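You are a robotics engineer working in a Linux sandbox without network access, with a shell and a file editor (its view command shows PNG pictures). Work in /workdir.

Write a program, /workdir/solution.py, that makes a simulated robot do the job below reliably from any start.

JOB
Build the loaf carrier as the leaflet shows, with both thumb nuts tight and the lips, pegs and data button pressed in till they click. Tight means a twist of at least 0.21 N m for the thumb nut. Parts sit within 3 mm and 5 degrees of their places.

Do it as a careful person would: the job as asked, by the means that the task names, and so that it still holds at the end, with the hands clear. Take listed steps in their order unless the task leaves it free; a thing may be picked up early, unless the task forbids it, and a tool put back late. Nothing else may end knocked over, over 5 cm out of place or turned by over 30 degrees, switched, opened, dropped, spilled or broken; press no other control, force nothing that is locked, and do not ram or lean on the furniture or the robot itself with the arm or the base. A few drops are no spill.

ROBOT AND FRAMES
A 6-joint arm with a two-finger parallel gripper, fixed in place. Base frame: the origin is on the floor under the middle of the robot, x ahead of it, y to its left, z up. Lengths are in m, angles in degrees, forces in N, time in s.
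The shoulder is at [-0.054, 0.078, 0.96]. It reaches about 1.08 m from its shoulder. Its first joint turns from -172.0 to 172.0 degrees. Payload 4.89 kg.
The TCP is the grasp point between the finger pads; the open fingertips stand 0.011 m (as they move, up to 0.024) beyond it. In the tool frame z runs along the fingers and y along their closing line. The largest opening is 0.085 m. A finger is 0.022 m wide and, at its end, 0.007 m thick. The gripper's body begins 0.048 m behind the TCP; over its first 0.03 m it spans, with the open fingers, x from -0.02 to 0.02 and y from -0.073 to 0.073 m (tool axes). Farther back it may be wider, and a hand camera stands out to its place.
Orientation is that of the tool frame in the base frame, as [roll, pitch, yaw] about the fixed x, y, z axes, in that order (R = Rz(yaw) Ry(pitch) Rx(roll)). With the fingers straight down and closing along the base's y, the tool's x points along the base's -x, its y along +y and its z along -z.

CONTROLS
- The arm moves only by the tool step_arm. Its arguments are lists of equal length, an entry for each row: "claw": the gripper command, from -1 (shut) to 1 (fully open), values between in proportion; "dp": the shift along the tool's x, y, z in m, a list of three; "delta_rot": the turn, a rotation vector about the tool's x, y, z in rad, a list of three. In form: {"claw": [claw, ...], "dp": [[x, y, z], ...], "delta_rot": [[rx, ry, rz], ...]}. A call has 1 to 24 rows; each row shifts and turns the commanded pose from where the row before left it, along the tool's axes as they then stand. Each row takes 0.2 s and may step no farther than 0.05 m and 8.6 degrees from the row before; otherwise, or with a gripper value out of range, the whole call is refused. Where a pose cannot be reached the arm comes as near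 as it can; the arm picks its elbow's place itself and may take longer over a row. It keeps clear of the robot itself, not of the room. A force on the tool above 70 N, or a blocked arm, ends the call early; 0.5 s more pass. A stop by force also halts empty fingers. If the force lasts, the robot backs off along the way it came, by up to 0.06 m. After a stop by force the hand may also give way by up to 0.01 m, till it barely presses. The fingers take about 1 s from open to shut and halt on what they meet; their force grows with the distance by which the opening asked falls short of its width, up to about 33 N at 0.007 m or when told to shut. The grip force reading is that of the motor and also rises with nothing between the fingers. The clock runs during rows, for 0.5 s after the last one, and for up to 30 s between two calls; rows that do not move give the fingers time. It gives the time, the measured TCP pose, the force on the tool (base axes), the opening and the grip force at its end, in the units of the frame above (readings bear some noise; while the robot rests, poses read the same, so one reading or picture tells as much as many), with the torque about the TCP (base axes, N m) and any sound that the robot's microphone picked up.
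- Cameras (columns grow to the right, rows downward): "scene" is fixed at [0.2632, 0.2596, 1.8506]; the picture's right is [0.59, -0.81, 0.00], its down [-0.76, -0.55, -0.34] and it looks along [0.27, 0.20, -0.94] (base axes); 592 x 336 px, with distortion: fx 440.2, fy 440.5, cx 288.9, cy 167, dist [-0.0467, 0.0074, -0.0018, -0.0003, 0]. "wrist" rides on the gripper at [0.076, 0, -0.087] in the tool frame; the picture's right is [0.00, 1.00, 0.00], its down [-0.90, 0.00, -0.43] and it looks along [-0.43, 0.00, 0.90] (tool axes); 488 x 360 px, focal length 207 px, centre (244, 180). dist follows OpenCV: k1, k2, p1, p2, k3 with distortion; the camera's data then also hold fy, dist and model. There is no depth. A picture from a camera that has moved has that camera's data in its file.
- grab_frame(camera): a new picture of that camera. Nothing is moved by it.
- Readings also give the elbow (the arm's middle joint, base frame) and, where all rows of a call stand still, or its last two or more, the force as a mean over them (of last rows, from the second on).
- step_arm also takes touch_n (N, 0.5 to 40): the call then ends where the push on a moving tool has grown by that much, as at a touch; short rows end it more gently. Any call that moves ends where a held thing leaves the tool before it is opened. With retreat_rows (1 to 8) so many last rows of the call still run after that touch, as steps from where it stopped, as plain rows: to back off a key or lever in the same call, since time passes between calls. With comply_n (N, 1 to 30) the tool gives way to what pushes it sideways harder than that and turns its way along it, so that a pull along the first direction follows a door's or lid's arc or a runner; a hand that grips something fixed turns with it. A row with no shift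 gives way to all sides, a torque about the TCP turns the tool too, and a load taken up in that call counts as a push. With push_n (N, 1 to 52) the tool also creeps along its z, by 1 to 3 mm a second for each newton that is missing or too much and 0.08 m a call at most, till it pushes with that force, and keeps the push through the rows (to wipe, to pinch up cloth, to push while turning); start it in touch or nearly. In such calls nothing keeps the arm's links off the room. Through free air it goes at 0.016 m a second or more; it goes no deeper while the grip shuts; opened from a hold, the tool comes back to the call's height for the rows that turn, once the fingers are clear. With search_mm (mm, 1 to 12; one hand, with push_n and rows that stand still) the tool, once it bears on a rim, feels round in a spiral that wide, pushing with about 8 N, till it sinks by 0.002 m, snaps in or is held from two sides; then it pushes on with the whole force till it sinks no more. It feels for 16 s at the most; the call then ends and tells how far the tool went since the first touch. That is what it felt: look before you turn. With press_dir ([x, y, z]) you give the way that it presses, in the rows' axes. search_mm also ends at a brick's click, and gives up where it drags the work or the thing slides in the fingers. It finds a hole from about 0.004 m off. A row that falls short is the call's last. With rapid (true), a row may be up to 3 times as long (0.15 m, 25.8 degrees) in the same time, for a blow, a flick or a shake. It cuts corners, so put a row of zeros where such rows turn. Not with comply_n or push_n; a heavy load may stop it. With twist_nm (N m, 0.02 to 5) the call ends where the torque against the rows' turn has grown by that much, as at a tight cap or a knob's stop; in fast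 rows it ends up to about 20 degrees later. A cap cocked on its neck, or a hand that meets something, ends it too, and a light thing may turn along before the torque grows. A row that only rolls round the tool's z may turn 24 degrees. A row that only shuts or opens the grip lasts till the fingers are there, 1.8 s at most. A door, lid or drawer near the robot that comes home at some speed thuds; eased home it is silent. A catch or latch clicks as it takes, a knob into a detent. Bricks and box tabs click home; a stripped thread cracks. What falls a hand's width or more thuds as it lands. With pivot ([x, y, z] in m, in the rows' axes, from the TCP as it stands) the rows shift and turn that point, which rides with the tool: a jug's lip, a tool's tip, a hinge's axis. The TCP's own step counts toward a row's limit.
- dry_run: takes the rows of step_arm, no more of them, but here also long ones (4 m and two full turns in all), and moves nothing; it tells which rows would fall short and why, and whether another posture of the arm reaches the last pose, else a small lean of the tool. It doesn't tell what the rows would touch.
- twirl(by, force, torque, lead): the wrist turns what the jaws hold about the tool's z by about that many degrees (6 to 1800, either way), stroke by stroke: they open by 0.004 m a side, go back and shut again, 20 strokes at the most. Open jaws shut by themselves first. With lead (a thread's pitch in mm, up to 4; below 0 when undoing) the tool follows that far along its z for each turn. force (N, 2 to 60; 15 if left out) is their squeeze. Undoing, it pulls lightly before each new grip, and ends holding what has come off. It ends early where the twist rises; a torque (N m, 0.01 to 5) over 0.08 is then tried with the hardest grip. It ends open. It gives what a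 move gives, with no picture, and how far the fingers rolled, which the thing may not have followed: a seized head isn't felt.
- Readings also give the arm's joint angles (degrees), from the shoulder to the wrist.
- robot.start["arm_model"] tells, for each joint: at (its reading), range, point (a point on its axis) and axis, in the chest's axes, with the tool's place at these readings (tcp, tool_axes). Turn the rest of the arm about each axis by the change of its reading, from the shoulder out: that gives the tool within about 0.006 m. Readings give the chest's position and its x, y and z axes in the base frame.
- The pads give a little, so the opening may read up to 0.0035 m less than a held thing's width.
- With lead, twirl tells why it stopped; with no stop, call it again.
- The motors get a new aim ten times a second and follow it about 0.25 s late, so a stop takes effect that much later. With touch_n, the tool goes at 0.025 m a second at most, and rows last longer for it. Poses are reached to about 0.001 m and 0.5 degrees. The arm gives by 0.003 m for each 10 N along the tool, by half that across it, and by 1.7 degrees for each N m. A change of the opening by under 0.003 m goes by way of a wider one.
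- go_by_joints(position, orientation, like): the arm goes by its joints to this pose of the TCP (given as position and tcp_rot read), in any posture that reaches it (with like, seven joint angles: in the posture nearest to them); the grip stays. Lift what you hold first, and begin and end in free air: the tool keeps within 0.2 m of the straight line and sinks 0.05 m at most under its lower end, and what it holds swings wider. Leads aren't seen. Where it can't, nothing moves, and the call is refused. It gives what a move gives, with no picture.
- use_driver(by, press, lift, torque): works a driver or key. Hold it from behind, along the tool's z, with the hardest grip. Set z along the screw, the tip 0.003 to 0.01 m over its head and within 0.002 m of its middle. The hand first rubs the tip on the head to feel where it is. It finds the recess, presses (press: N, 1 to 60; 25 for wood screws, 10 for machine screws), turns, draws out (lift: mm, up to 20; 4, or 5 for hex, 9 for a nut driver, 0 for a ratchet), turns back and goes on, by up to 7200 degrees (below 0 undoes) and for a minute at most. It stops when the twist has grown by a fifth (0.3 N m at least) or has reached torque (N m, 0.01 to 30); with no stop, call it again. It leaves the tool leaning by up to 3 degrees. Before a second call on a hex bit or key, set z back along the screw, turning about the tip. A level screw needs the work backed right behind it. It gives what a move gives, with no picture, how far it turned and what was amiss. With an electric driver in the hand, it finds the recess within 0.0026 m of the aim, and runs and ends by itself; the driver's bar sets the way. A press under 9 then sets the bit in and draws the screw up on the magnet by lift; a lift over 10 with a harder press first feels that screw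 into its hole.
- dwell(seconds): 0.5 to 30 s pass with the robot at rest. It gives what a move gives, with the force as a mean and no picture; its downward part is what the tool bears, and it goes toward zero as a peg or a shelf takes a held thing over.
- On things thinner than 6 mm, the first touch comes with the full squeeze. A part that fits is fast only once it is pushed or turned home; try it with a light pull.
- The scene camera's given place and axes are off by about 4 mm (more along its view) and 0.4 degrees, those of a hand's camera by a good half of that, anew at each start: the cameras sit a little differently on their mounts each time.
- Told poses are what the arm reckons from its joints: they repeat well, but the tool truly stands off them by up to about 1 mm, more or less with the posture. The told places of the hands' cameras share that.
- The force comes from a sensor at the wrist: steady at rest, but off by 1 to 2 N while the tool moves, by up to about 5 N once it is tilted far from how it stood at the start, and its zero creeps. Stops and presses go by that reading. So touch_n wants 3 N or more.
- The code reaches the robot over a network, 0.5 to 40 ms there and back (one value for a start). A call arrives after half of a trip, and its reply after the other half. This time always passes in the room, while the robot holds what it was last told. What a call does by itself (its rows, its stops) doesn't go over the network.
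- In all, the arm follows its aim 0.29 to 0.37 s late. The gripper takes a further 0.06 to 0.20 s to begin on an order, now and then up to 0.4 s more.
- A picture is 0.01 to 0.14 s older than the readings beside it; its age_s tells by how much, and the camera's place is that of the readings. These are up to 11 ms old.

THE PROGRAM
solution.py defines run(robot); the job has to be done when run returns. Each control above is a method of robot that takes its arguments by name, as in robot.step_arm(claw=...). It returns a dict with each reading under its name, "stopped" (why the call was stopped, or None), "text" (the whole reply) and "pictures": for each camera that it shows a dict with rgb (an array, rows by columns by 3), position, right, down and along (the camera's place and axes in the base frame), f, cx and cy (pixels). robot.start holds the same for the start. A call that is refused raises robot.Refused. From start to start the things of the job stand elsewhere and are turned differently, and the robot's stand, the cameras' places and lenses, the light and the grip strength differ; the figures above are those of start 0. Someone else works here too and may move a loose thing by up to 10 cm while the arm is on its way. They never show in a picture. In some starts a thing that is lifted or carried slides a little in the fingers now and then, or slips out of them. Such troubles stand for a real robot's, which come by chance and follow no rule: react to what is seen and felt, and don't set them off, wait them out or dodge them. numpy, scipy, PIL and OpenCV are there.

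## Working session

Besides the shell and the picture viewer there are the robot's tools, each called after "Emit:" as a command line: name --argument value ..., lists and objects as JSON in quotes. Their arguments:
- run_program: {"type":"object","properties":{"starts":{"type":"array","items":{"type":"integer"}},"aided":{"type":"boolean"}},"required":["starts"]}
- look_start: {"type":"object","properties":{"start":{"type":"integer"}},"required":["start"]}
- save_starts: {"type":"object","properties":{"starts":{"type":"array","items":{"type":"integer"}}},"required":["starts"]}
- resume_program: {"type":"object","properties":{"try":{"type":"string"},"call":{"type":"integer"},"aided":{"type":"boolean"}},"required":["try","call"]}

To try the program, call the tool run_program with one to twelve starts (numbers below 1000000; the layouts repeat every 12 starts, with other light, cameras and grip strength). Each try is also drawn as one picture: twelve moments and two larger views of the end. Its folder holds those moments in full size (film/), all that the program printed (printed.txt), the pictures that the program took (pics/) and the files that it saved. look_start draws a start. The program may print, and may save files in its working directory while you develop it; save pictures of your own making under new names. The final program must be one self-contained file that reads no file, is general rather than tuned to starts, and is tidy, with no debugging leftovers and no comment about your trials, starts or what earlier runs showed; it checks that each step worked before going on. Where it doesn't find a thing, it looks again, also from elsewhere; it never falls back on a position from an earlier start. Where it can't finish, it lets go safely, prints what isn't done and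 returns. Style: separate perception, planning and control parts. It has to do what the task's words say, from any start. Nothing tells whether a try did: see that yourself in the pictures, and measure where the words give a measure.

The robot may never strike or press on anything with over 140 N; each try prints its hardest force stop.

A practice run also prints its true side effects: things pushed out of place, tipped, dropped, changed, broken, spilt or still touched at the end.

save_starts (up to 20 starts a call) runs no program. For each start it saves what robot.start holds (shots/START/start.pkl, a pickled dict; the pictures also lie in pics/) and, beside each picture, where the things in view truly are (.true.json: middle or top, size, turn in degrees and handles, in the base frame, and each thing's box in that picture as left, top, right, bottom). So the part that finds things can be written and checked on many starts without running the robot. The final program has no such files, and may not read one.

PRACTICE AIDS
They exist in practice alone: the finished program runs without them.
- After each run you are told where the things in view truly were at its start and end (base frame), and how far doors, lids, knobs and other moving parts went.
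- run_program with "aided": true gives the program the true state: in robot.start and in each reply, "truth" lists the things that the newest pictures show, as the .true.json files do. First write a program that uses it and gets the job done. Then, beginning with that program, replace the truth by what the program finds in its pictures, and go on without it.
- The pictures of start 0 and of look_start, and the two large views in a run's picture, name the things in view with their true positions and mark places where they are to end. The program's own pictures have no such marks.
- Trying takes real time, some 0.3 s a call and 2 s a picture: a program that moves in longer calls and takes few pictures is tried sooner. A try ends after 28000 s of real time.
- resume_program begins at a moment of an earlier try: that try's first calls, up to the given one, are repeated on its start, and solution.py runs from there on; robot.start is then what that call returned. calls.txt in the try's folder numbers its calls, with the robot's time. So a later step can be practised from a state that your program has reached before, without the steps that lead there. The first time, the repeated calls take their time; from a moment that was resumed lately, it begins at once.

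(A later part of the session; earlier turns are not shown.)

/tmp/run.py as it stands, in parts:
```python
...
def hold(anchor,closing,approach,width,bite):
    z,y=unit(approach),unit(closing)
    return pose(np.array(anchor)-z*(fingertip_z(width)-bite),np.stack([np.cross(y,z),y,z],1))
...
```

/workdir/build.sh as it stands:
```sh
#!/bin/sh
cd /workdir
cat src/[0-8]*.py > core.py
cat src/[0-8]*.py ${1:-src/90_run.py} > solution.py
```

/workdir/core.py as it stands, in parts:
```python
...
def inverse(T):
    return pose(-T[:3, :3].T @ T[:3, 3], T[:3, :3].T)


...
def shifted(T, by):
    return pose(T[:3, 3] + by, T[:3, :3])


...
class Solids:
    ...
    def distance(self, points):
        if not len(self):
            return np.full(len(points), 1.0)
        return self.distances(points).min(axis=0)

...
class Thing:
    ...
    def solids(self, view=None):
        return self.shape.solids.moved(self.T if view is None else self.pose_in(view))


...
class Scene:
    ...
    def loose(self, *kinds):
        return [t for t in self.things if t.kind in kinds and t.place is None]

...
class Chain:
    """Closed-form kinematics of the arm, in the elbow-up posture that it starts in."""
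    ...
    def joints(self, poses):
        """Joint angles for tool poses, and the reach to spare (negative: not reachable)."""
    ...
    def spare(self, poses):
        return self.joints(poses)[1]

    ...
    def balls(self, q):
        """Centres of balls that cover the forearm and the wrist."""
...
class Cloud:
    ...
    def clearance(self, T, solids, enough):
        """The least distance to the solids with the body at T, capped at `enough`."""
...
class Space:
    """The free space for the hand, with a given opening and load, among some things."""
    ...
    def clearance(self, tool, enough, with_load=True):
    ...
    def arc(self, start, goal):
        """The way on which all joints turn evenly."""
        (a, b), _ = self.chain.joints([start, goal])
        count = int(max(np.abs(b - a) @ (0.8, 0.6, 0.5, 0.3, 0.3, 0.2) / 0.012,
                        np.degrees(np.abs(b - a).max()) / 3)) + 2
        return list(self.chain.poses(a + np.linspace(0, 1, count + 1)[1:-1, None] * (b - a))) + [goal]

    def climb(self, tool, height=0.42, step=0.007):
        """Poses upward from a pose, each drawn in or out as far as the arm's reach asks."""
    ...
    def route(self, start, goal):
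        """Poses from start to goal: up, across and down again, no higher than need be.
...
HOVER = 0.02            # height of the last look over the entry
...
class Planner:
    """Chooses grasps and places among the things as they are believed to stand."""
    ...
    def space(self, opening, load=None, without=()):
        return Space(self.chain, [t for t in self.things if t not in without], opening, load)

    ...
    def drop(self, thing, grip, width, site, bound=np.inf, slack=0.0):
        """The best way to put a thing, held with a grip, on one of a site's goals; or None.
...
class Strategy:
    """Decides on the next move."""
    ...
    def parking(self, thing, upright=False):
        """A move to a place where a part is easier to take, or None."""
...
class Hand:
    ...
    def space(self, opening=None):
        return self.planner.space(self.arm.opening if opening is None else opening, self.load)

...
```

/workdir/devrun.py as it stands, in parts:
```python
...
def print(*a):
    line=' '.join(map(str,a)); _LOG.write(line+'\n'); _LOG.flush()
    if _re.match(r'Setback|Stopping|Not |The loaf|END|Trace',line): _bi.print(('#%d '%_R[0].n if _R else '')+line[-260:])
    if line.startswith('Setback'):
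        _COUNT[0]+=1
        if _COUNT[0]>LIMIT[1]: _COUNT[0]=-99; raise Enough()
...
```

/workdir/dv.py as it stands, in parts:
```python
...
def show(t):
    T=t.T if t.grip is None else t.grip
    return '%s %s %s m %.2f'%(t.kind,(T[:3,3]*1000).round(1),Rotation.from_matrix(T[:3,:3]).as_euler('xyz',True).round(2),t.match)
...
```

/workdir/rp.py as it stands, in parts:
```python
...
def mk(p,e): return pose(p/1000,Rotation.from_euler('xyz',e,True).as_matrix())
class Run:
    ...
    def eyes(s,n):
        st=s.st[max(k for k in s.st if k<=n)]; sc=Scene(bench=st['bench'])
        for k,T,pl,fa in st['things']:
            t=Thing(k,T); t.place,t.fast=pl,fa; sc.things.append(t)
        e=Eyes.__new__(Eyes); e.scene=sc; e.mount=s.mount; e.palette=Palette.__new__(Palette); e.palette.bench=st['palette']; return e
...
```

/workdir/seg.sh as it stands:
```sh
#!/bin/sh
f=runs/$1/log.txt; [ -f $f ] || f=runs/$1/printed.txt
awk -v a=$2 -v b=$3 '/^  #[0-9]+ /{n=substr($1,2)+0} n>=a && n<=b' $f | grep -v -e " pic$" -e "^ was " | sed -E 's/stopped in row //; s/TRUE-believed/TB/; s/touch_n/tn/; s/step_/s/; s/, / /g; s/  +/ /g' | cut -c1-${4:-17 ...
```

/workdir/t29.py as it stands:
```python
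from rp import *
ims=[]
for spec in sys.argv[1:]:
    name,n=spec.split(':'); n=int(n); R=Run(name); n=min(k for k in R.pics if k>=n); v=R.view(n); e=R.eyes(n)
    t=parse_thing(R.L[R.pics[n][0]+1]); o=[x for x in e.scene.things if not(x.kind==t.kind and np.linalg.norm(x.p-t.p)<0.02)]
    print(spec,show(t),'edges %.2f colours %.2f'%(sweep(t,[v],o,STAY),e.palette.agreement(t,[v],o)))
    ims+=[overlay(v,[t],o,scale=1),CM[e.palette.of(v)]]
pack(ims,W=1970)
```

View /workdir/v/a.png

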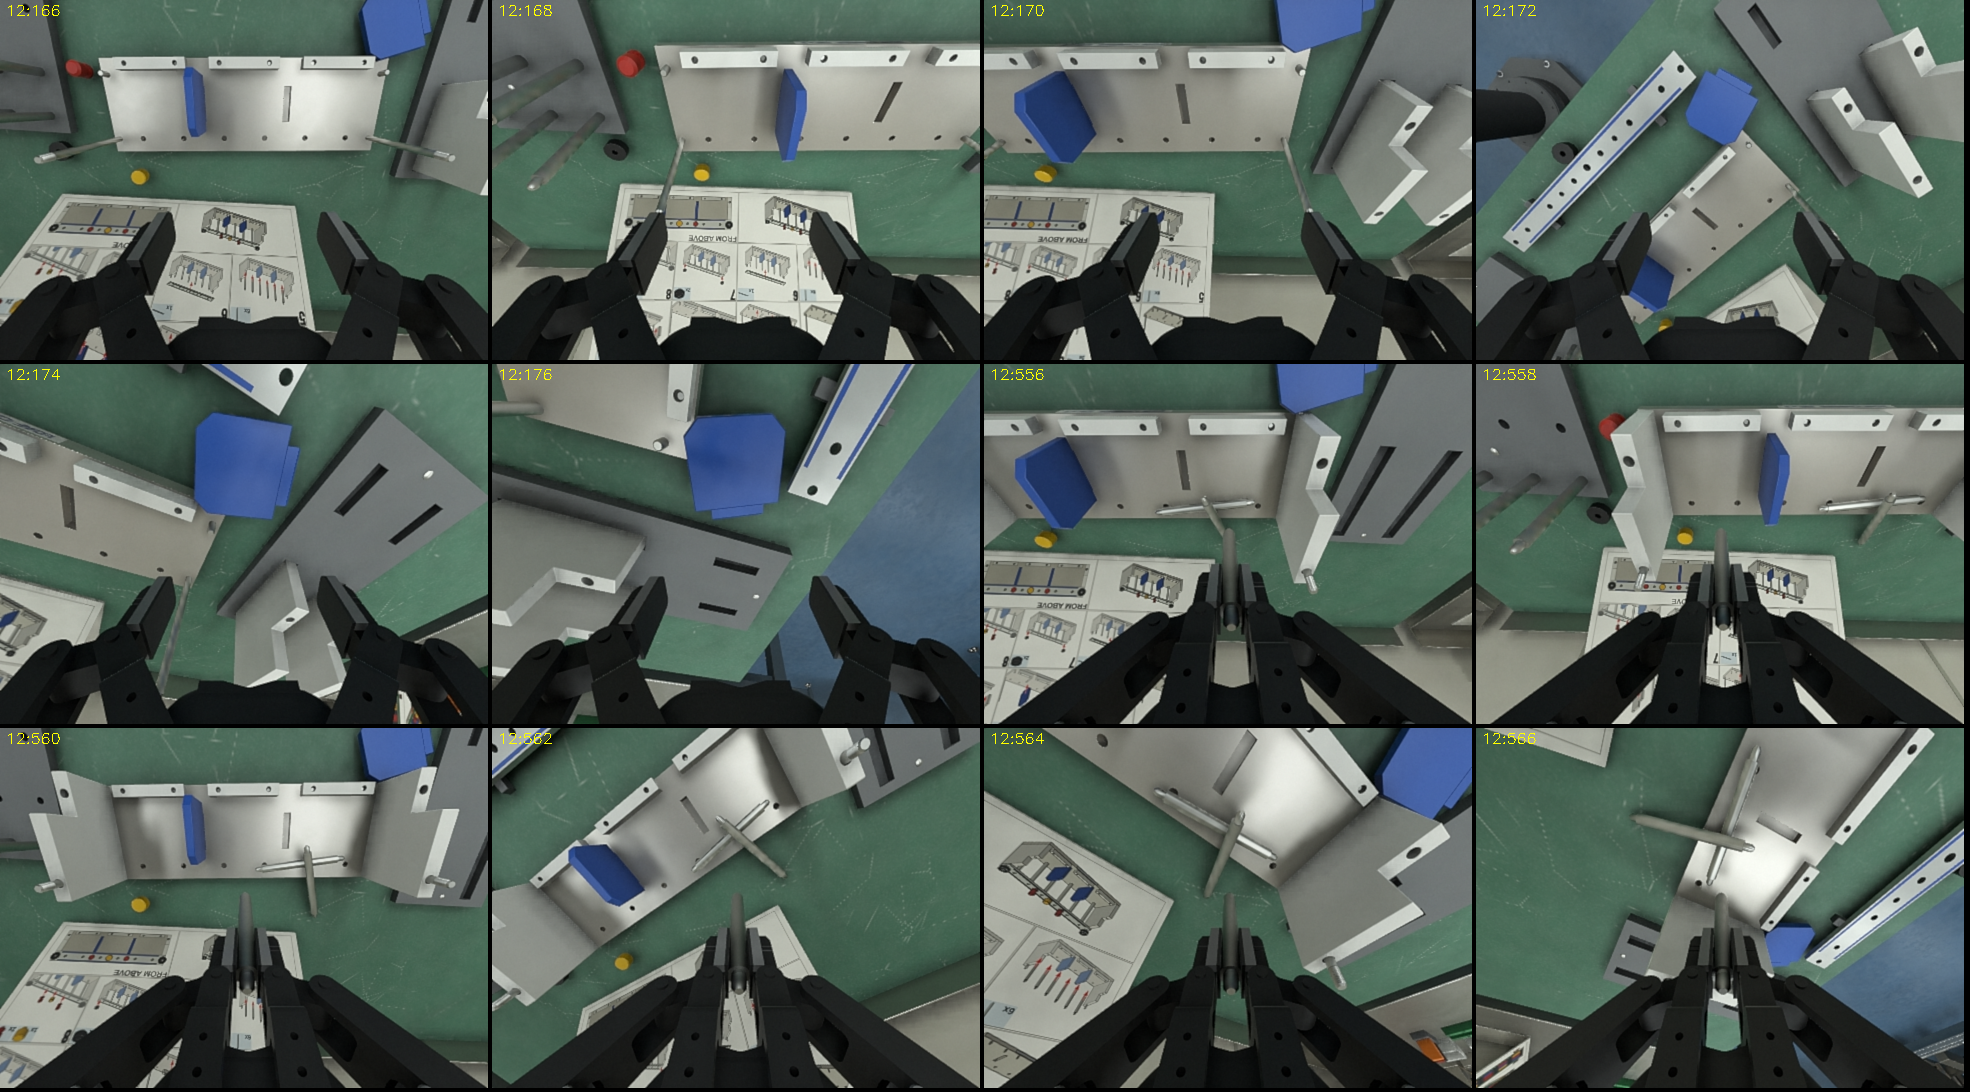

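```bash
cd /workdir && for s in 12 23; do echo "--- $s"; grep -E "^== (DROP|.*CARRY rod|.*CARRY button|.*SEARCH|.*PRESS|.*CARRY rail)|^ found [a-z]|Setback: [^a]|reconsidered False" runs/022_start$s/log.txt | sed -E 's/TRUE-believed/TB/; s/  +/ /g' | awk 'NR>1' | grep -v "no way to take a div"| cut -c1-120 | head -38; done
```

```text
--- 12
== DROPPED lip [570. 390. 848.] 3 5
 found lip [521.2 302.8 740. ] [ -0. 0. -15.2] m0.91
== DROPPED divider [595. 578. 910.] 5 7
 found divider [512.7 658.6 750.4] [ 85.9 -10.8 20.6] m0.77 (2.2s)
Setback: the floor is not where it was.
Setback: the floor is not where it was.
Setback: the end plate does not go in.
== t932 #491 CARRY rod [614.8 21.9 756. ] [-0. 0. 0.1] m0.65 -> floor cost 0.0 lean 0 open 28
== DROPPED rod [ 684. 531. 1022.] 16 18
 found rod [719.4 802.9 761.8] [ -0.1 -90. 0. ] m0.62 (1.9s)
== t971 #513 CARRY rod [614.8 80. 756. ] [-0. 0. 0.1] m0.64 -> floor cost 0.0 lean 0 open 28
== DROPPED rod [684. 531. 896.] 20 22
 found rod [719.3 723.3 761.5] [ -0.2 -90. 0. ] m0.49 (3.3s)
== t1034 #542 CARRY rod [614.8 138.1 756. ] [-0. 0. 0.1] m0.66 -> floor cost 0.0 lean 0 open 28
Setback: the rod meets something too early.
Setback: the rod meets something too early.
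== t1125 #595 CARRY rod [615.2 22.2 755.9] [ -0. -0. -15.] m0.56 -> floor cost 0.0 lean 0 open 28
Setback: the rod meets something too early.
Setback: the rod meets something too early.
== t1211 #647 CARRY rod [615.8 21.8 755.9] [ -0. -0. -15.] m0.59 -> floor cost 0.0 lean 0 open 28
Setback: the rod meets something too early.
Setback: the rod meets something too early.
== t1298 #699 CARRY rod [615.7 21.8 755.9] [ -0. -0. -15.] m0.59 -> floor cost 0.0 lean 0 open 28
Setback: the rod meets something too early.
Setback: the rod meets something too early.
== t1385 #751 CARRY rod [615.6 22.2 755.9] [ -0. -0. -15.] m0.62 -> floor cost 0.0 lean 0 open 28
Setback: the rod meets something too early.
== t1439 #785 CARRY rod [675. 22. 756.] [-0. 0. 0.1] m0.66 -> floor cost 0.0 lean 0 open 28
== t1466 #801 CARRY rod [674.7 80. 756. ] [-0. 0. 0.1] m0.65 -> floor cost 0.0 lean 0 open 28
== t1492 #817 PRESS rod [692.2 403. 756.8] [0. 0. 3.7] m0.59
== t1502 #822 CARRY rod [674.7 138.2 756. ] [-0. 0. 0.1] m0.63 -> floor cost 0.0 lean 0 open 28
== t1526 #838 CARRY rod [717.4 724.3 761.5] [-179.8 -90. 179.7] m0.45 -> rod rack cost 7.8 lean 70 open 28
Setback: the rod does not look as expected.
--- 23
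 reconsidered False lip [945.8 225. 747. ] [ -1.1 -90. -8.1] m0.19 TB [-406.9 45.7 1. ] yaw -98.0 tilt 0
== t117 #50 SEARCH
 found lip [937.8 232.7 765.1] [ 104.8 -69.5 -107.7] m0.54 (3.6s)
 reconsidered False lip [935. 234.1 765.1] [ 104.8 -69.5 -105.7] m0.21 TB [-396. 37.7 -16.4] yaw -98.0 tilt 0
 found lip [532.1 271.2 739.8] [-0. 0. -7.7] m0.75 (1.5s)
== DROPPED lip [524. 490. 843.] 2 4
 found lip [464.9 475.9 740.2] [-0. 0. -3.9] m0.91
== DROPPED nut [591. 222. 938.] 4 6
 found nut [516.3 231.4 749.3] [ 0. 55.4 173.9] m0.65 (2.0s)
== DROPPED divider [569. 564. 925.] 6 8
 found divider [469. 615.6 753. ] [ 89.7 -15. -156.7] m0.74
== t651 #342 CARRY rod [565.6 21.8 756. ] [-0. -0. 0.] m0.76 -> floor cost 0.0 lean 0 open 28
== DROPPED rod [684. 452. 986.] 15 17
 found rod [689.8 722.4 761.8] [ 0. -90. 0.] m0.56
== t688 #364 CARRY rod [565.6 79.7 756. ] [-0. -0. 0.] m0.73 -> floor cost 0.0 lean 0 open 28
== DROPPED rod [ 684. 341. 1018.] 10 12
 found rod [667. 681.8 761.7] [ 0.1 -90. 0. ] m0.52
== t730 #386 CARRY rod [565.5 137. 756. ] [-0. -0. 0.] m0.52 -> floor cost 0.0 lean 0 open 28
== t756 #402 CARRY rod [625.6 21.8 756. ] [-0. 0. 0.] m0.71 -> floor cost 0.0 lean 0 open 28
== t783 #418 CARRY rod [625.8 79.6 756. ] [-0. 0. 0.] m0.77 -> floor cost 0.0 lean 0 open 28
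== t809 #434 CARRY rod [625.3 137.6 755.9] [-0. -0. 0.] m0.60 -> floor cost 0.1 lean 0 open 28
== t834 #450 CARRY rod [667. 681.8 761.7] [ 0.1 -90. 0. ] m0.52 -> rod rack cost 7.2 lean 70 open 28
Setback: the rod does not look as expected.
 reconsidered False rod [667. 686.6 761.7] [ 90. -75. -90.] m0.08 TB [ 73. -220.6 53.3] yaw -60.0 tilt 0
 found rod [674.1 805. 761.7] [ 0.2 -90. 0. ] m0.49 (1.8s)
== t861 #464 CARRY rod [673.4 723.7 761.8] [ 0.1 -90. 0. ] m0.49 -> rod rack cost 7.8 lean 70 open 28
Setback: the rod does not look as expected.
== t876 #472 CARRY rod [671. 723.5 761.8] [-180. -90. -180.] m0.35 -> rod rack cost 7.8 lean 70 open 28
Setback: the rod is not between the fingers.
== t900 #485 CARRY rod [671.1 803.3 761.7] [-179.5 -90. 179.4] m0.40 -> rod rack cost 8.2 lean 55 open 28
Setback: the rod is not between the fingers.
== t928 #499 CARRY rod [660.1 733.5 761.9] [ -0.3 -90. 0. ] m0.52 -> rod rack cost 7.8 lean 70 open 28
Setback: the rod is not between the fingers.
== t956 #513 CARRY rod [659.4 732.5 761.9] [ -0.5 -90. 0.4] m0.35 -> rod rack cost 8.0 lean 70 open 28
Setback: the rod is not between the fingers.
== t985 #527 CARRY rod [670.2 808.9 760.6] [ 0.1 -90. 0. ] m0.41 -> rod rack cost 8.8 lean 55 open 28
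Setback: the rod is not between the fingers.
== t1013 #541 CARRY rod [669. 809.2 760.6] [179.9 90. -0.2] m0.36 -> rod rack cost 10.0 lean 70 open 28
```

```bash
cd /workdir && for s in 15; do echo "--- $s"; grep -E "^== (DROP|.*CARRY|.*SEARCH|.*PRESS)|^ found [a-z]|Setback: [^a]|reconsidered False" runs/022_start$s/log.txt | sed -E 's/TRUE-believed/TB/; s/  +/ /g' | awk 'NR>1' | cut -c1-112 | head -90; done
```

```text
--- 15
== t70 #35 CARRY lip [ 578.5 -127.6 740.1] [ 0. 0. 51.7] m0.87 -> floor cost 0.1 lean 0 open 30
== DROPPED lip [710. 236. 965.] 13 15
 found lip [699.3 147.9 764.3] [-150.4 -88.6 129.1] m0.61 (2.1s)
== t119 #58 CARRY lip [699.3 147.9 764.3] [-150.4 -88.6 129.1] m0.61 -> bench cost 3.8 lean 90 open 32
Setback: the lip is not seen as it was put.
 reconsidered False lip [ 784.7 -166.4 788. ] [ 90. -0. -179.3] m0.23 TB [ 37.3 -1.6 -41. ] yaw -180.0 tilt 90 (
 found lip [ 822. -168.2 746.8] [-89.6 -90. 0. ] m0.78
== t160 #81 CARRY lip [581.5 520.9 740.1] [ 0. 0. -22.1] m0.83 -> floor cost 0.2 lean 0 open 30
== t187 #97 CARRY lip [814. 224.4 739.4] [-0. -0. -1.1] m0.77 -> floor cost 1.1 lean 0 open 24
== t210 #113 CARRY lip [ 822. -168.2 746.8] [-89.6 -90. 0. ] m0.78 -> bench cost 4.7 lean 90 open 32
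== t243 #131 CARRY lip [ 786.7 -154. 788. ] [-90. 0. 179.9] m0.91 -> floor cost 2.7 lean 25 open 30
Setback: the lip does not look as expected.
== t258 #139 CARRY lip [ 787.5 -153.9 788. ] [90. 0. 0.1] m0.84 -> floor cost 2.7 lean 25 open 30
Setback: the lip does not look as expected.
== t276 #148 CARRY lip [ 787.7 -153.7 787.9] [90. 0. 0.9] m0.71 -> floor cost 2.7 lean 25 open 30
Setback: the lip does not look as expected.
== t293 #157 CARRY lip [ 787.7 -153.6 787.9] [90. 0. 0.4] m0.77 -> floor cost 2.7 lean 25 open 30
== t350 #190 CARRY divider [539.5 679.6 755.9] [ 0. -0. 0.1] m0.79 -> floor cost 0.1 lean 0 open 26
== DROPPED divider [679. 441. 911.] 7 9
 found divider [611.4 444. 743.5] [ 90. -0. -48.5] m0.79
== t385 #212 CARRY divider [539.2 759.4 756. ] [0. 0. 0.6] m0.77 -> floor cost 0.4 lean 7 open 26
== t414 #229 CARRY divider [611.4 444. 743.5] [ 90. -0. -48.5] m0.79 -> plate rack cost 11.3 lean 55 open 85
== t442 #246 CARRY divider [541.2 677.3 755.9] [ 0. -0. -0.3] m0.77 -> floor cost 0.1 lean 0 open 26
== t467 #262 CARRY end plate [709.2 679.4 744. ] [ 0. -0. 0.] m0.00 -> floor cost 0.5 lean 25 open 32
== t503 #280 CARRY end plate [709.1 759.3 744. ] [ 0. -0. 0.2] m0.00 -> floor cost 1.4 lean 45 open 32
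== t538 #298 CARRY rod [664.8 -28.1 756. ] [0. 0. 0.] m0.76 -> floor cost 0.0 lean 0 open 28
== DROPPED rod [ 764. 409. 1043.] 14 16
 found rod [771.7 752.2 761.6] [ -0.2 -90. 0. ] m0.82
== t576 #320 CARRY rod [665.2 30.1 756. ] [-0. 0. 0.] m0.71 -> floor cost 0.0 lean 0 open 28
== DROPPED rod [ 665. 30. 1071.] 4 6
 found rod [ 960.4 -249.9 745.7] [ 0.3 -90. 0. ] m0.60
== t604 #336 CARRY rod [664.7 88.1 755.9] [0. 0. 0.] m0.73 -> floor cost 0.0 lean 0 open 28
== t632 #352 CARRY rod [724.6 -28. 756. ] [ 0. -0. 0.] m0.62 -> floor cost 0.0 lean 0 open 28
== t659 #368 CARRY rod [724.6 30.1 756. ] [0. 0. 0.] m0.57 -> floor cost 0.0 lean 0 open 28
== t684 #384 CARRY rod [724.6 88. 756. ] [0. 0. 0.] m0.61 -> floor cost 0.0 lean 0 open 28
== t708 #400 CARRY rod [ 960.4 -249.9 745.7] [ 0.3 -90. 0. ] m0.60 -> rod rack cost 7.8 lean 70 open 28
Setback: the rod does not look as expected.
 reconsidered False rod [ 962.5 -255.3 745.7] [-180. -90. 179.9] m0.22 TB [-145.5 519.2 69.3] yaw -87.0 tilt 0
== t722 #408 SEARCH
 found rod [759.3 677.8 761.2] [ 2.5 -90. 0. ] m0.49 (4.8s)
== t807 #449 CARRY rod [763.6 675.6 761.2] [-179.9 -90. -179.1] m0.42 -> rod rack cost 7.9 lean 70 open 28
Setback: the rod is not between the fingers.
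== t830 #462 CARRY rod [767.6 754. 761.6] [ -1.3 -90. 0. ] m0.51 -> rod rack cost 8.2 lean 55 open 28
Setback: the rod is not between the fingers.
== t860 #477 CARRY rod [770.3 684.8 761.9] [ 0.1 -90. 0. ] m0.53 -> rod rack cost 7.8 lean 70 open 28
Setback: the rod is not between the fingers.
== t885 #490 CARRY rod [768. 679. 761.9] [179.9 -90. 180. ] m0.39 -> rod rack cost 8.0 lean 70 open 28
Setback: the rod is not between the fingers.
== t911 #504 CARRY rod [769.6 756.1 761.6] [180. 90. -0.1] m0.46 -> rod rack cost 8.4 lean 45 open 28
Setback: the rod is not between the fingers.
== t938 #517 CARRY rod [758.8 682.1 761.4] [ -1.5 -90. 0. ] m0.45 -> rod rack cost 7.9 lean 70 open 28
Setback: the rod is not between the fingers.
== t965 #531 CARRY rod [758.3 754.5 761.6] [ 0.2 -90. 0. ] m0.60 -> rod rack cost 8.2 lean 55 open 28
Setback: the rod is not between the fingers.
== t991 #545 CARRY rod [757.1 682.9 761.4] [ 0. -90. 0.1] m0.49 -> rod rack cost 8.0 lean 70 open 28
Setback: the rod does not look as expected.
== t1010 #553 CARRY rod [759.9 676.3 763.4] [ -0.3 -90. 0. ] m0.41 -> rod rack cost 7.4 lean 55 open 28
Setback: the rod is not between the fingers.
== t1037 #567 CARRY rod [757.9 674.7 763.3] [178. 90. -2.5] m0.44 -> rod rack cost 7.7 lean 45 open 28
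Setback: the rod is not between the fingers.
== t1064 #581 CARRY rod [759.2 675.3 761.1] [ 0. -90. 0.] m0.46 -> rod rack cost 7.9 lean 70 open 28
Setback: the rod is not between the fingers.
== t1088 #594 CARRY rod [757.8 676.3 761.2] [ 179.5 -90. -179.5] m0.52 -> rod rack cost 8.0 lean 70 open 28
Setback: the rod is not between the fingers.
== t1115 #608 CARRY rod [758.3 673.5 761. ] [ -1.6 -90. 0. ] m0.40 -> rod rack cost 7.9 lean 70 open 28
Setback: the rod is not between the fingers.
== t1138 #621 CARRY rod [759.9 675.3 761. ] [ 0.1 -90. -0.1] m0.47 -> rod rack cost 8.1 lean 70 open 28
Setback: the rod is not between the fingers.
== t1165 #635 CARRY rod [758.1 754.3 761.5] [-180. 90. -0.] m0.64 -> rod rack cost 8.4 lean 45 open 28
Setback: the rod is not between the fingers.
== t1194 #649 CARRY rod [758.2 677.5 761. ] [-178.3 90. 1.8] m0.45 -> rod rack cost 8.3 lean 55 open 28
Setback: the rod is not between the fingers.
== t1208 #656 CARRY rail [504.5 375.1 751.9] [-0. 0. 0.] m0.90 -> floor cost 0.2 lean 0 open 56
== t1241 #680 CARRY nut [447.4 49.5 739.4] [ 0. -0. -4.8] m0.82 -> floor cost 0.0 lean 0 open 48
== DROPPED nut [758. 158. 973.] 10 12
 found nut [742.3 150.4 751.9] [ 0. 65.3 -60.9] m0.57 (2.1s)
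== t1295 #708 CARRY nut [543.8 41.6 755.6] [-0. -0. -4.4] m0.84 -> floor cost 0.0 lean 0 open 48
== t1324 #724 CARRY nut [742.6 150.3 751.9] [ -0. 65.3 -60.9] m0.56 -> bench cost 7.2 lean 7 open 48
Setback: the nut is not between the fingers.
== t1366 #743 CARRY nut [757.8 151.2 750.2] [ 0. 64.8 -54.3] m0.59 -> bench cost 8.1 lean 15 open 54
Setback: there is no free way.
Setback: there is no free way.
 found nut [811. 122.3 758.8] [ 180. 0. -180.] m0.67 (3.0s)
== t1420 #769 CARRY peg [835.1 106.8 747. ] [ 0. -0. -0.] m0.68 -> rod rack cost 0.4 lean 0 open 36
Setback: the peg does not look as expected.
```

```bash
cd /workdir && python3 -c "import cv2; print(cv2.__version__, hasattr(cv2,'createLineSegmentDetector'))"; ./seg.sh 022_start15 743 775 150 | head -50; python3 t29.py 022_start15:132 022_start15:770 022_start23:36 2>&1 | tail -4
```

```text
4.12.0 True
 track peg [835.4 106.9 747. ] [ 0. -0. -0.] m0.70 TRUE none
 reconsidered True peg [835.4 106.9 747. ] [ 0. -0. -0.] m0.70 TRUE none
 track nut [742.3 152.6 751.9] [-29.3 61.3 -92.1] m0.07 TB [ 17.3 18.8 142.1] yaw -102.0 tilt 0
 reconsidered True nut [757.8 151.2 750.2] [ 0. 64.8 -54.3] m0.59 TB [ 1.2 19.8 143.8] yaw -102.0 tilt 0 (1.9s)
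 height None rod [664.6 29.9 755.9] [-0. 0. 0.] m0.15 TB [ 94.4 234.1 1.1] yaw -87.0 tilt 0
 height None rod [664.6 87.9 755.9] [-0. 0. 0.] m0.15 TB [ 94.4 176.1 1.1] yaw -87.0 tilt 0
 height None rod [724.6 -28.1 755.9] [-0. 0. 0.] m0.04 TB [ 34.4 292.1 1.1] yaw -87.0 tilt 0
 height None rod [724.6 29.9 755.9] [-0. 0. 0.] m0.15 TB [ 34.4 234.1 1.1] yaw -87.0 tilt 0
 height None rod [724.6 87.9 755.9] [-0. 0. 0.] m0.12 TB [ 34.4 176.1 1.1] yaw -87.0 tilt 0
 found 
== t1366 #743 CARRY nut [757.8 151.2 750.2] [ 0. 64.8 -54.3] m0.59 -> bench cost 8.1 lean 15 open 54
 #744 t1378 s24 [787.2 91.8 816.2] [-180.0 -50.0 110.8] F[1.0 -1.8 -0.8] T[0.16 0.08 0.01] w54.5 
 #745 t1380 s3 [787.2 91.9 802.9] [180.0 -49.9 110.8] F[1.0 -1.2 -1.2] T[0.15 0.09 0.04] w54.5 
 track nut [757.3 150. 750.2] [ 0. 64.8 -50.2] m0.60 TB [ 1.2 20.6 143.8] yaw -102.0 tilt 0
 #747 t1381 s2 [786.6 100.3 795.1] [180.0 -49.9 114.9] F[0.9 -2.1 -1.7] T[0.27 0.11 -0.03] w54.5 
 #748 t1383 s7 tn=8 [775.7 124.2 773. ] [180.0 -49.9 114.9] F[0.9 -2.5 -0.9] T[0.25 0.09 -0.05] w54.5 
 #749 t1384 s1 [775.8 124. 773.2] [180.0 -49.9 114.9] F[0.9 -2.2 -0.8] T[0.21 0.1 -0.02] w31.5 
 #750 t1386 s6 [775.5 124.2 790.7] [180.0 -49.9 114.9] F[0.4 -1.7 -1.1] T[0.17 0.03 -0.08] w31.5 
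 hand slid=False nut(hand) [ 2.5 -0.1 38.9] [180. -15.1 180. ] m0.53 TB [ -2.7 19.9 126.4] yaw -102.0 tilt 0
 #752 t1388 s6 [775.9 124.3 840. ] [180.0 -49.9 114.9] F[1.1 -1.2 -1.2] T[0.13 0.11 0.03] w31.5 
Setback: there is no free way.
 #753 t1390 s3 [775.9 124.3 839.9] [180.0 -49.9 114.9] F[1.1 -1.2 -1.4] T[0.15 0.11 0.02] w31.5 
 #754 t1392 s6 [775.6 124.1 888.6] [180.0 -49.9 114.9] F[0.2 -2.6 -1.4] T[0.24 0.05 -0.1] w31.5 
Setback: there is no free way.
 #755 t1393 s3 [775.6 124.1 888.5] [180.0 -49.9 114.9] F[0.7 -2.8 -1.5] T[0.26 0.09 -0.06] w31.5 
 #756 t1395 s6 [775.6 124.6 914.7] [179.9 -49.7 114.9] F[0.7 -1.8 -0.9] T[0.19 0.08 -0.03] w0.0 5: the held thing left the tool; the commanded pose is
Setback: a part has slipped in the fingers.
 #757 t1396 s3 [775.7 124.5 914.5] [179.8 -49.6 114.9] F[1.0 -1.9 -1.2] T[0.21 0.1 -0.02] w0.0 
== t1396 #757 REVIEW [776. 125. 915.]
== t1396 #757 LOCATE_FLOOR
 #758 t1400 s16 [775.5 361.4 991.1] [-179.9 -5.8 -177.1] F[-0.3 0.0 -0.8] T[-0.01 -0.05 -0.02] w85.1 
 #760 t1403 s9 [700.3 237.1 942.8] [-180.0 19.0 -177.4] F[-0.4 0.5 -0.1] T[-0.06 -0.06 -0.01] w85.1 
 #762 t1406 s11 [688.5 476.6 942.5] [-180.0 19.0 -177.4] F[-0.3 -0.8 -0.8] T[0.13 -0.1 0.04] w85.1 
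 floor 0.76 floor [708.1 358. 756.4] [0. 0. 2.9] m0.00 TB [0.9 0. 0.1] yaw -87.0 tilt 0 (2.3s)
 #764 t1412 s16 [808.9 66.8 981.7] [180.0 -5.9 119.8] F[-0.1 -0.1 -0.7] T[0.01 -0.02 -0.02] w85.1 
 #766 t1415 s10 [827.2 114.8 880.2] [-179.8 2.2 169.7] F[-0.9 0.4 -0.5] T[-0.06 -0.14 0.0] w85.1 
 #768 t1420 s20 [775.3 121.8 926.6] [-179.9 21.0 -90.2] F[0.3 -0.7 -1.3] T[0.14 0.01 0.02] w85.1 
 track peg [835.1 106.8 747. ] [ 0. -0. -0.] m0.68 TRUE none
 reconsidered True peg [835.1 106.8 747. ] [ 0. -0. -0.] m0.68 TRUE none
 height None rod [664.6 -28.1 755.9] [-0. 0. 0.] m0.08 TB [ 94.4 292.1 1.1] yaw -87.0 tilt 0
 height None rod [664.6 29.9 755.9] [-0. 0. 0.] m0.19 TB [ 94.4 234.1 1.1] yaw -87.0 tilt 0
 height None rod [664.6 87.9 755.9] [-0. 0. 0.] m0.13 TB [ 94.4 176.1 1.1] yaw -87.0 tilt 0
 height None rod [724.6 -28.1 755.9] [-0. 0. 0.] m0.06 TB [ 34.4 292.1 1.1] yaw -87.0 tilt 0
 height None rod [724.6 29.9 755.9] [-0. 0. 0.] m0.14 TB [ 34.4 234.1 1.1] yaw -87.0 tilt 0
 height None rod [724.6 87.9 755.9] [-0. 0. 0.] m0.10 TB [ 34.4 176.1 1.1] yaw -87.0 tilt 0
 height None nut [744.2 556. 880.4] [0. 0. 2.9] m0.00 TB [ 19.8 -392. 8.1] yaw -102.0 tilt 0
 found nut [811. 122.3 758.8] [ 180. 0. -180.] m0.67 (3.0s)
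== t1420 #769 CARRY peg [835.1 106.8 747. ] [ 0. -0. -0.] m0.68 -> rod rack cost 0.4 lean 0 open 36
 #770 t1427 s14 [835.7 105.7 818.8] [-179.9 -0.1 -45.1] F[-0.4 -0.2 -1.0] T[0.03 -0.07 0.0] w36.3 
 track peg [832.5 104.3 747. ] [ -0. -0. 135.] m0.00 TRUE none
  File "/workdir/rp.py", line 19, in eyes
    st=s.st[max(k for k in s.st if k<=n)]; sc=Scene(bench=st['bench'])
            ~~~^^^^^^^^^^^^^^^^^^^^^^^^^
ValueError: max() iterable argument is empty
```

View /workdir/v/a.png

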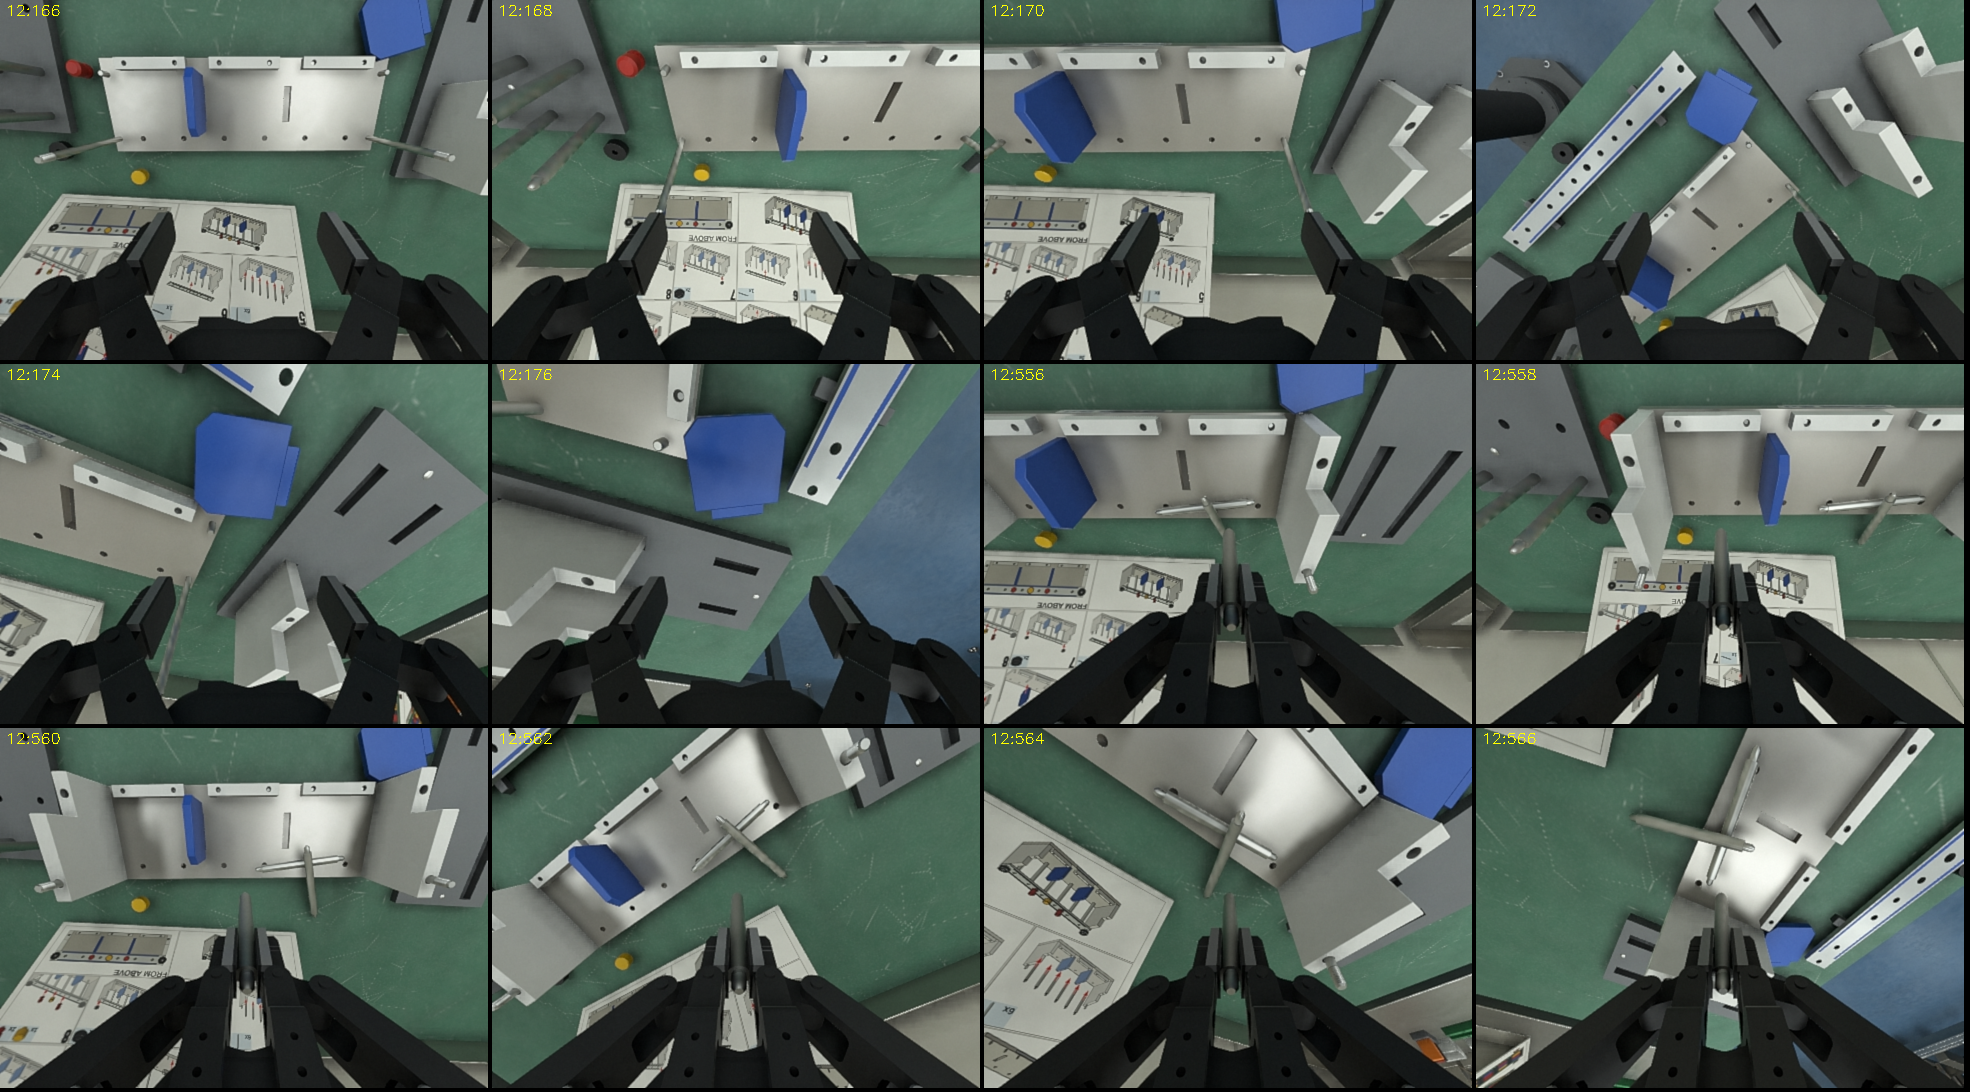

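```bash
cd /workdir && python3 t29.py 022_start15:132 022_start15:770 2>&1 | tail -4; ./seg.sh 022_start15 131 134 150;  ./seg.sh 022_start15 771 800 150 | grep -v "height None" | head -20
```

```text
022_start15:132 lip [ 788.5 -154.8  788. ] [90.   0.  -1.9] m 0.00 edges 0.82 colours 0.11
022_start15:770 peg [832.5 104.3 747. ] [  0.   0. 135.] m 0.00 edges 0.36 colours 0.00
 track lip [ 786.7 -154. 788. ] [-90. 0. 179.9] m0.91 TB [ 1.4 -0. 0. ] yaw 97.0 tilt 90
== t243 #131 CARRY lip [ 786.7 -154. 788. ] [-90. 0. 179.9] m0.91 -> floor cost 2.7 lean 25 open 30
 #132 t248 s23 [ 786.3 -223.3 815.9] [179.9 -64.9 89.7] F[1.2 -3.5 -0.5] T[0.2 0.01 0.14] w30.4 
 track lip [ 788.5 -154.8 788. ] [90. 0. -1.9] m0.09 TB [-0.3 0.8 0. ] yaw 97.0 tilt 90
Setback: the lip does not look as expected.
== t248 #133 REVIEW [ 788. -163. 788.]
 #134 t252 s14 [ 823.6 -218.5 981.4] [180.0 -6.0 122.6] F[-0.9 -0.6 -0.5] T[0.09 -0.14 -0.02] w85.1 
 track peg [832.5 104.3 747. ] [ -0. -0. 135.] m0.00 TRUE none
Setback: the peg does not look as expected.
Stopping: dev limit
 #772 t1432 s24 [ 834.6 105.9 1099.4] [-179.9 -0.1 -45.1] F[-1.0 0.3 -1.0] T[-0.04 -0.15 -0.01] w36.3 
 #773 t1434 s5 [ 834.9 106.1 1146.5] [-179.9 -0.1 -45.1] F[-0.9 0.3 -1.1] T[-0.04 -0.14 -0.02] w36.3 
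Not mounted and fast: 1 x nut 1 x button 2 x peg.
END t1434 calls 773
```

View /workdir/v/a.png

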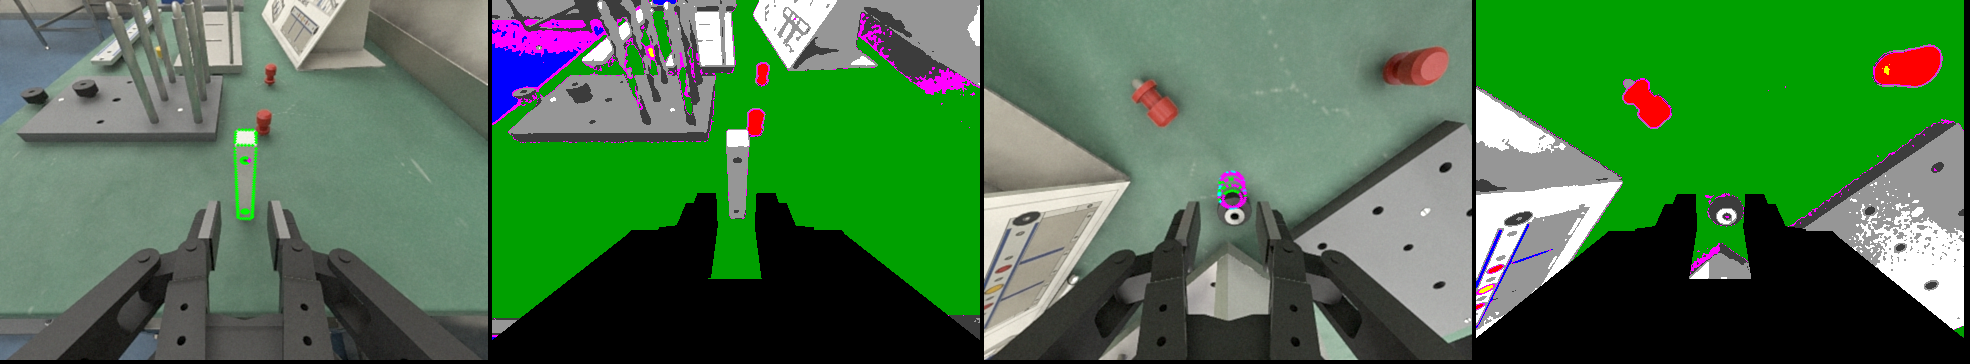

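```bash
cd /workdir && ./build.sh devrun.py && cat > t32.py <<'E'
from rp import *
R=Run('022_start15'); e=R.eyes(751); sc=e.scene
start=pickle.load(open(glob.glob('shots/*/start.pkl')[0],'rb'))
ch=Chain(start); print(ch.base)
import json
print(open('runs/022_start15/calls.txt').read()[:600])
pl=Planner(ch,sc.things); st=Strategy(pl,sc)
nut=sc.loose('nut')[0]; nut.T=mk(np.array([757.3,150,750.2]),[0,64.8,-50.2])
mv=st.parking(nut); print(mv.cost,mv.hold.lean,len(mv.site.goals))
nut.grip=mk(np.array([2.5,-0.1,38.9]),[180,-15.1,180])
tool=mk(np.array([775.9,124.3,840]),[180,-49.9,114.9]); nut.T=tool@nut.grip
d=pl.drop(nut,nut.grip,0.0315,mv.site,slack=0.002); goal=shifted(d.goal@d.spin@inverse(nut.grip),HOVER*Z)
sp=pl.space(0.0315,nut)
print(np.degrees(ch.joints([tool,goal])[0]).round(0),ch.spare([tool,goal]),goal[:3,3])
print(sp.clearance(tool,0.05),sp.clearance(goal,0.05),len(sp.climb(tool)),len(sp.climb(goal)), sp.route(tool,goal) is not None)
print([round(sp.clearance(T,0.05),3) for T in sp.climb(tool)[::4]])
print([round(sp.clearance(T,0.05),3) for T in sp.climb(goal)[::4]])
a=sp.arc(sp.climb(tool)[20],sp.climb(goal)[30]); print([round(sp.clearance(T,0.05),3) for T in a[::3]])
E
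python3 t32.py; grep -n "found" runs/022_start23/log.txt | head -3 | cut -c1-700; ls shots | head -30 | tr '\n' ' '
```

```text
[0.06   0.     0.9601]
1 0.0 s grab_frame
2 1.9 s step_arm
3 7.1 s step_arm
4 7.1 s grab_frame
5 10.4 s step_arm
6 10.4 s grab_frame
7 14.0 s step_arm
8 14.0 s grab_frame
9 17.5 s step_arm
10 17.5 s grab_frame
11 29.6 s step_arm
12 29.6 s grab_frame
13 33.2 s step_arm
14 33.3 s grab_frame
15 36.3 s step_arm
16 36.3 s grab_frame
17 40.1 s step_arm
18 40.1 s grab_frame
19 43.7 s step_arm
20 43.8 s grab_frame
21 49.4 s step_arm
22 51.0 s step_arm
23 51.0 s grab_frame
24 53.9 s step_arm
25 53.9 s grab_frame
26 56.9 s step_arm
27 56.9 s grab_frame
28 60.7 s step_arm
29 60.7 s grab_frame
30 63.5 s step_arm
31 63.6 s grab_
8.863108782459102 14.999999999999996 4
[[-13.  54.  60.  77.  53.  40.]
 [ -8.  44.  88. 146.  88.  -8.]] [0.10794553 0.22659189] [0.82027995 0.03832222 0.79820815]
-0.0008142074549925505 0.020000000000000018 61 61 False
[np.float64(-0.001), np.float64(-0.001), np.float64(-0.003), np.float64(-0.003), np.float64(0.02), np.float64(0.047), 0.05, 0.05, 0.05, 0.05, 0.05, 0.05, 0.05, 0.05, 0.05, 0.05]
[np.float64(0.02), np.float64(0.047), 0.05, 0.05, 0.05, 0.05, 0.05, 0.05, 0.05, 0.05, 0.05, 0.05, 0.05, 0.05, 0.05, 0.05]
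[np.float64(0.046), np.float64(0.044), np.float64(0.043), np.float64(0.042), np.float64(0.041), np.float64(0.04), np.float64(0.04), np.float64(0.04), np.float64(0.041), np.float64(0.042), np.float64(0.044), np.float64(0.046), np.float64(0.048), 0.05, 0.05, 0.05, 0.05, 0.05, 0.05, 0.05, 0.05, 0.05, 0.05, 0.05, 0.05, 0.05, 0.05, 0.05, 0.05, 0.05, 0.05, 0.05, 0.05]
54: found lip [502.4 564.3 739.7] [0.  0.  4.2] m0.84 | lip [464.4 475.7 739.6] [-0.   0.  -2.9] m0.83 | lip [943.4 225.3 747. ] [ -9.2 -90.    0. ] m0.43 | nut [530.3 376.2 739.6] [-0. -0. -1.] m0.82 | nut [522.1 230.4 754. ] [ 0.   7.1 70.9] m0.67 | button [382.3 -44.  746.7] [-0.  0. -0.] m0.77 | peg [686.1  95.5 747.7] [0.  0.  0.1] m0.73 | peg [466.4 -89.7 747.5] [-0. -0.  0.] m0.72 (9.2s)
112: found lip [937.8 232.7 765.1] [ 104.8  -69.5 -107.7] m0.54 (3.6s)
158: found lip [532.1 271.2 739.8] [-0.   0.  -7.7] m0.75 (1.5s)
0 1 10 11 2 3 4 5 6 7 8 9 
```

```bash
cd /workdir && cat >> t32.py <<'E'
for t in sc.things:
    if t is nut: continue
    s1=Space(ch,[t],0.0315,nut); c=s1.clearance(tool,0.03)
    if c<0.029: print(show(t),c, 'arm',(t.solids().distance(ch.balls(ch.joints(tool)[0])[0])-ch.BALL).round(3))
E
python3 t32.py | tail -3; cat t10.py
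```

```text
floor [708.1 357.8 756.4] [0.01 0.   2.86] m 0.00 0.0033908378174550757 arm [0.404 0.377 0.353 0.333 0.317 0.307 0.302 0.32  0.259 0.218 0.18  0.198 0.186 0.196 0.216 0.163 0.125]
rail [754.  360.1 872.4] [0.01 0.   2.86] m 0.00 0.028905746531233716 arm [0.401 0.375 0.351 0.332 0.318 0.309 0.305 0.322 0.264 0.225 0.189 0.207 0.19  0.193 0.214 0.161 0.122]
end plate [717.8 162.  756.4] [0.01 0.   2.86] m 0.00 -0.0008142074549925505 arm [0.381 0.358 0.338 0.323 0.313 0.309 0.309 0.325 0.268 0.23  0.195 0.213 0.195 0.196 0.219 0.165 0.126]
from dv import *
import time,sys,pickle
exec(open('oracle.txt').read())
class R: pass
def eyes_for(scene,m):
    e=Eyes.__new__(Eyes); e.scene,e.mount=scene,m; return e
for s in map(int,sys.argv[1:]):
    m=Mount(); A=load_views(f'runs/016_start{s}/pics/*_wrist.png',m); t0=time.time(); sc=Scene(); e=eyes_for(sc,m)
    out=e.find_fixtures(A[1:5]); e.calibrate(A); out.append('min %.2f'%min(t.match for t in sc.loose('rod','divider','rail')))
    for k in ('lip','nut','peg','button'):
        e.find_parts(k,A); n=len(PLACES[k])
        ref=[l[:2] for l in LIPS[s%12]] if k=='lip' else SMALL[s%12][{'nut':0,'peg':2,'button':4}[k]:][:n]
        for t in sc.loose(k):
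            d=np.linalg.norm(np.array(ref)-t.middle[:2],axis=1).min()
            out.append('%s%s %.2f z%.0f t%.0f'%(k[:3],' BAD%.0f'%(d*1000) if d>0.009 else '',t.match,(t.middle[2]-0.74)*1000,tilt(t.T)))
        if sc.missing(k): out.append('MISSING '+k)
    print(s,'%.0fs'%(time.time()-t0),' | '.join(out))
    pickle.dump((m.error,[(t.kind,t.T) for t in sc.things],sc.bench),open(f'/tmp/all{s}.pkl','wb'))
```

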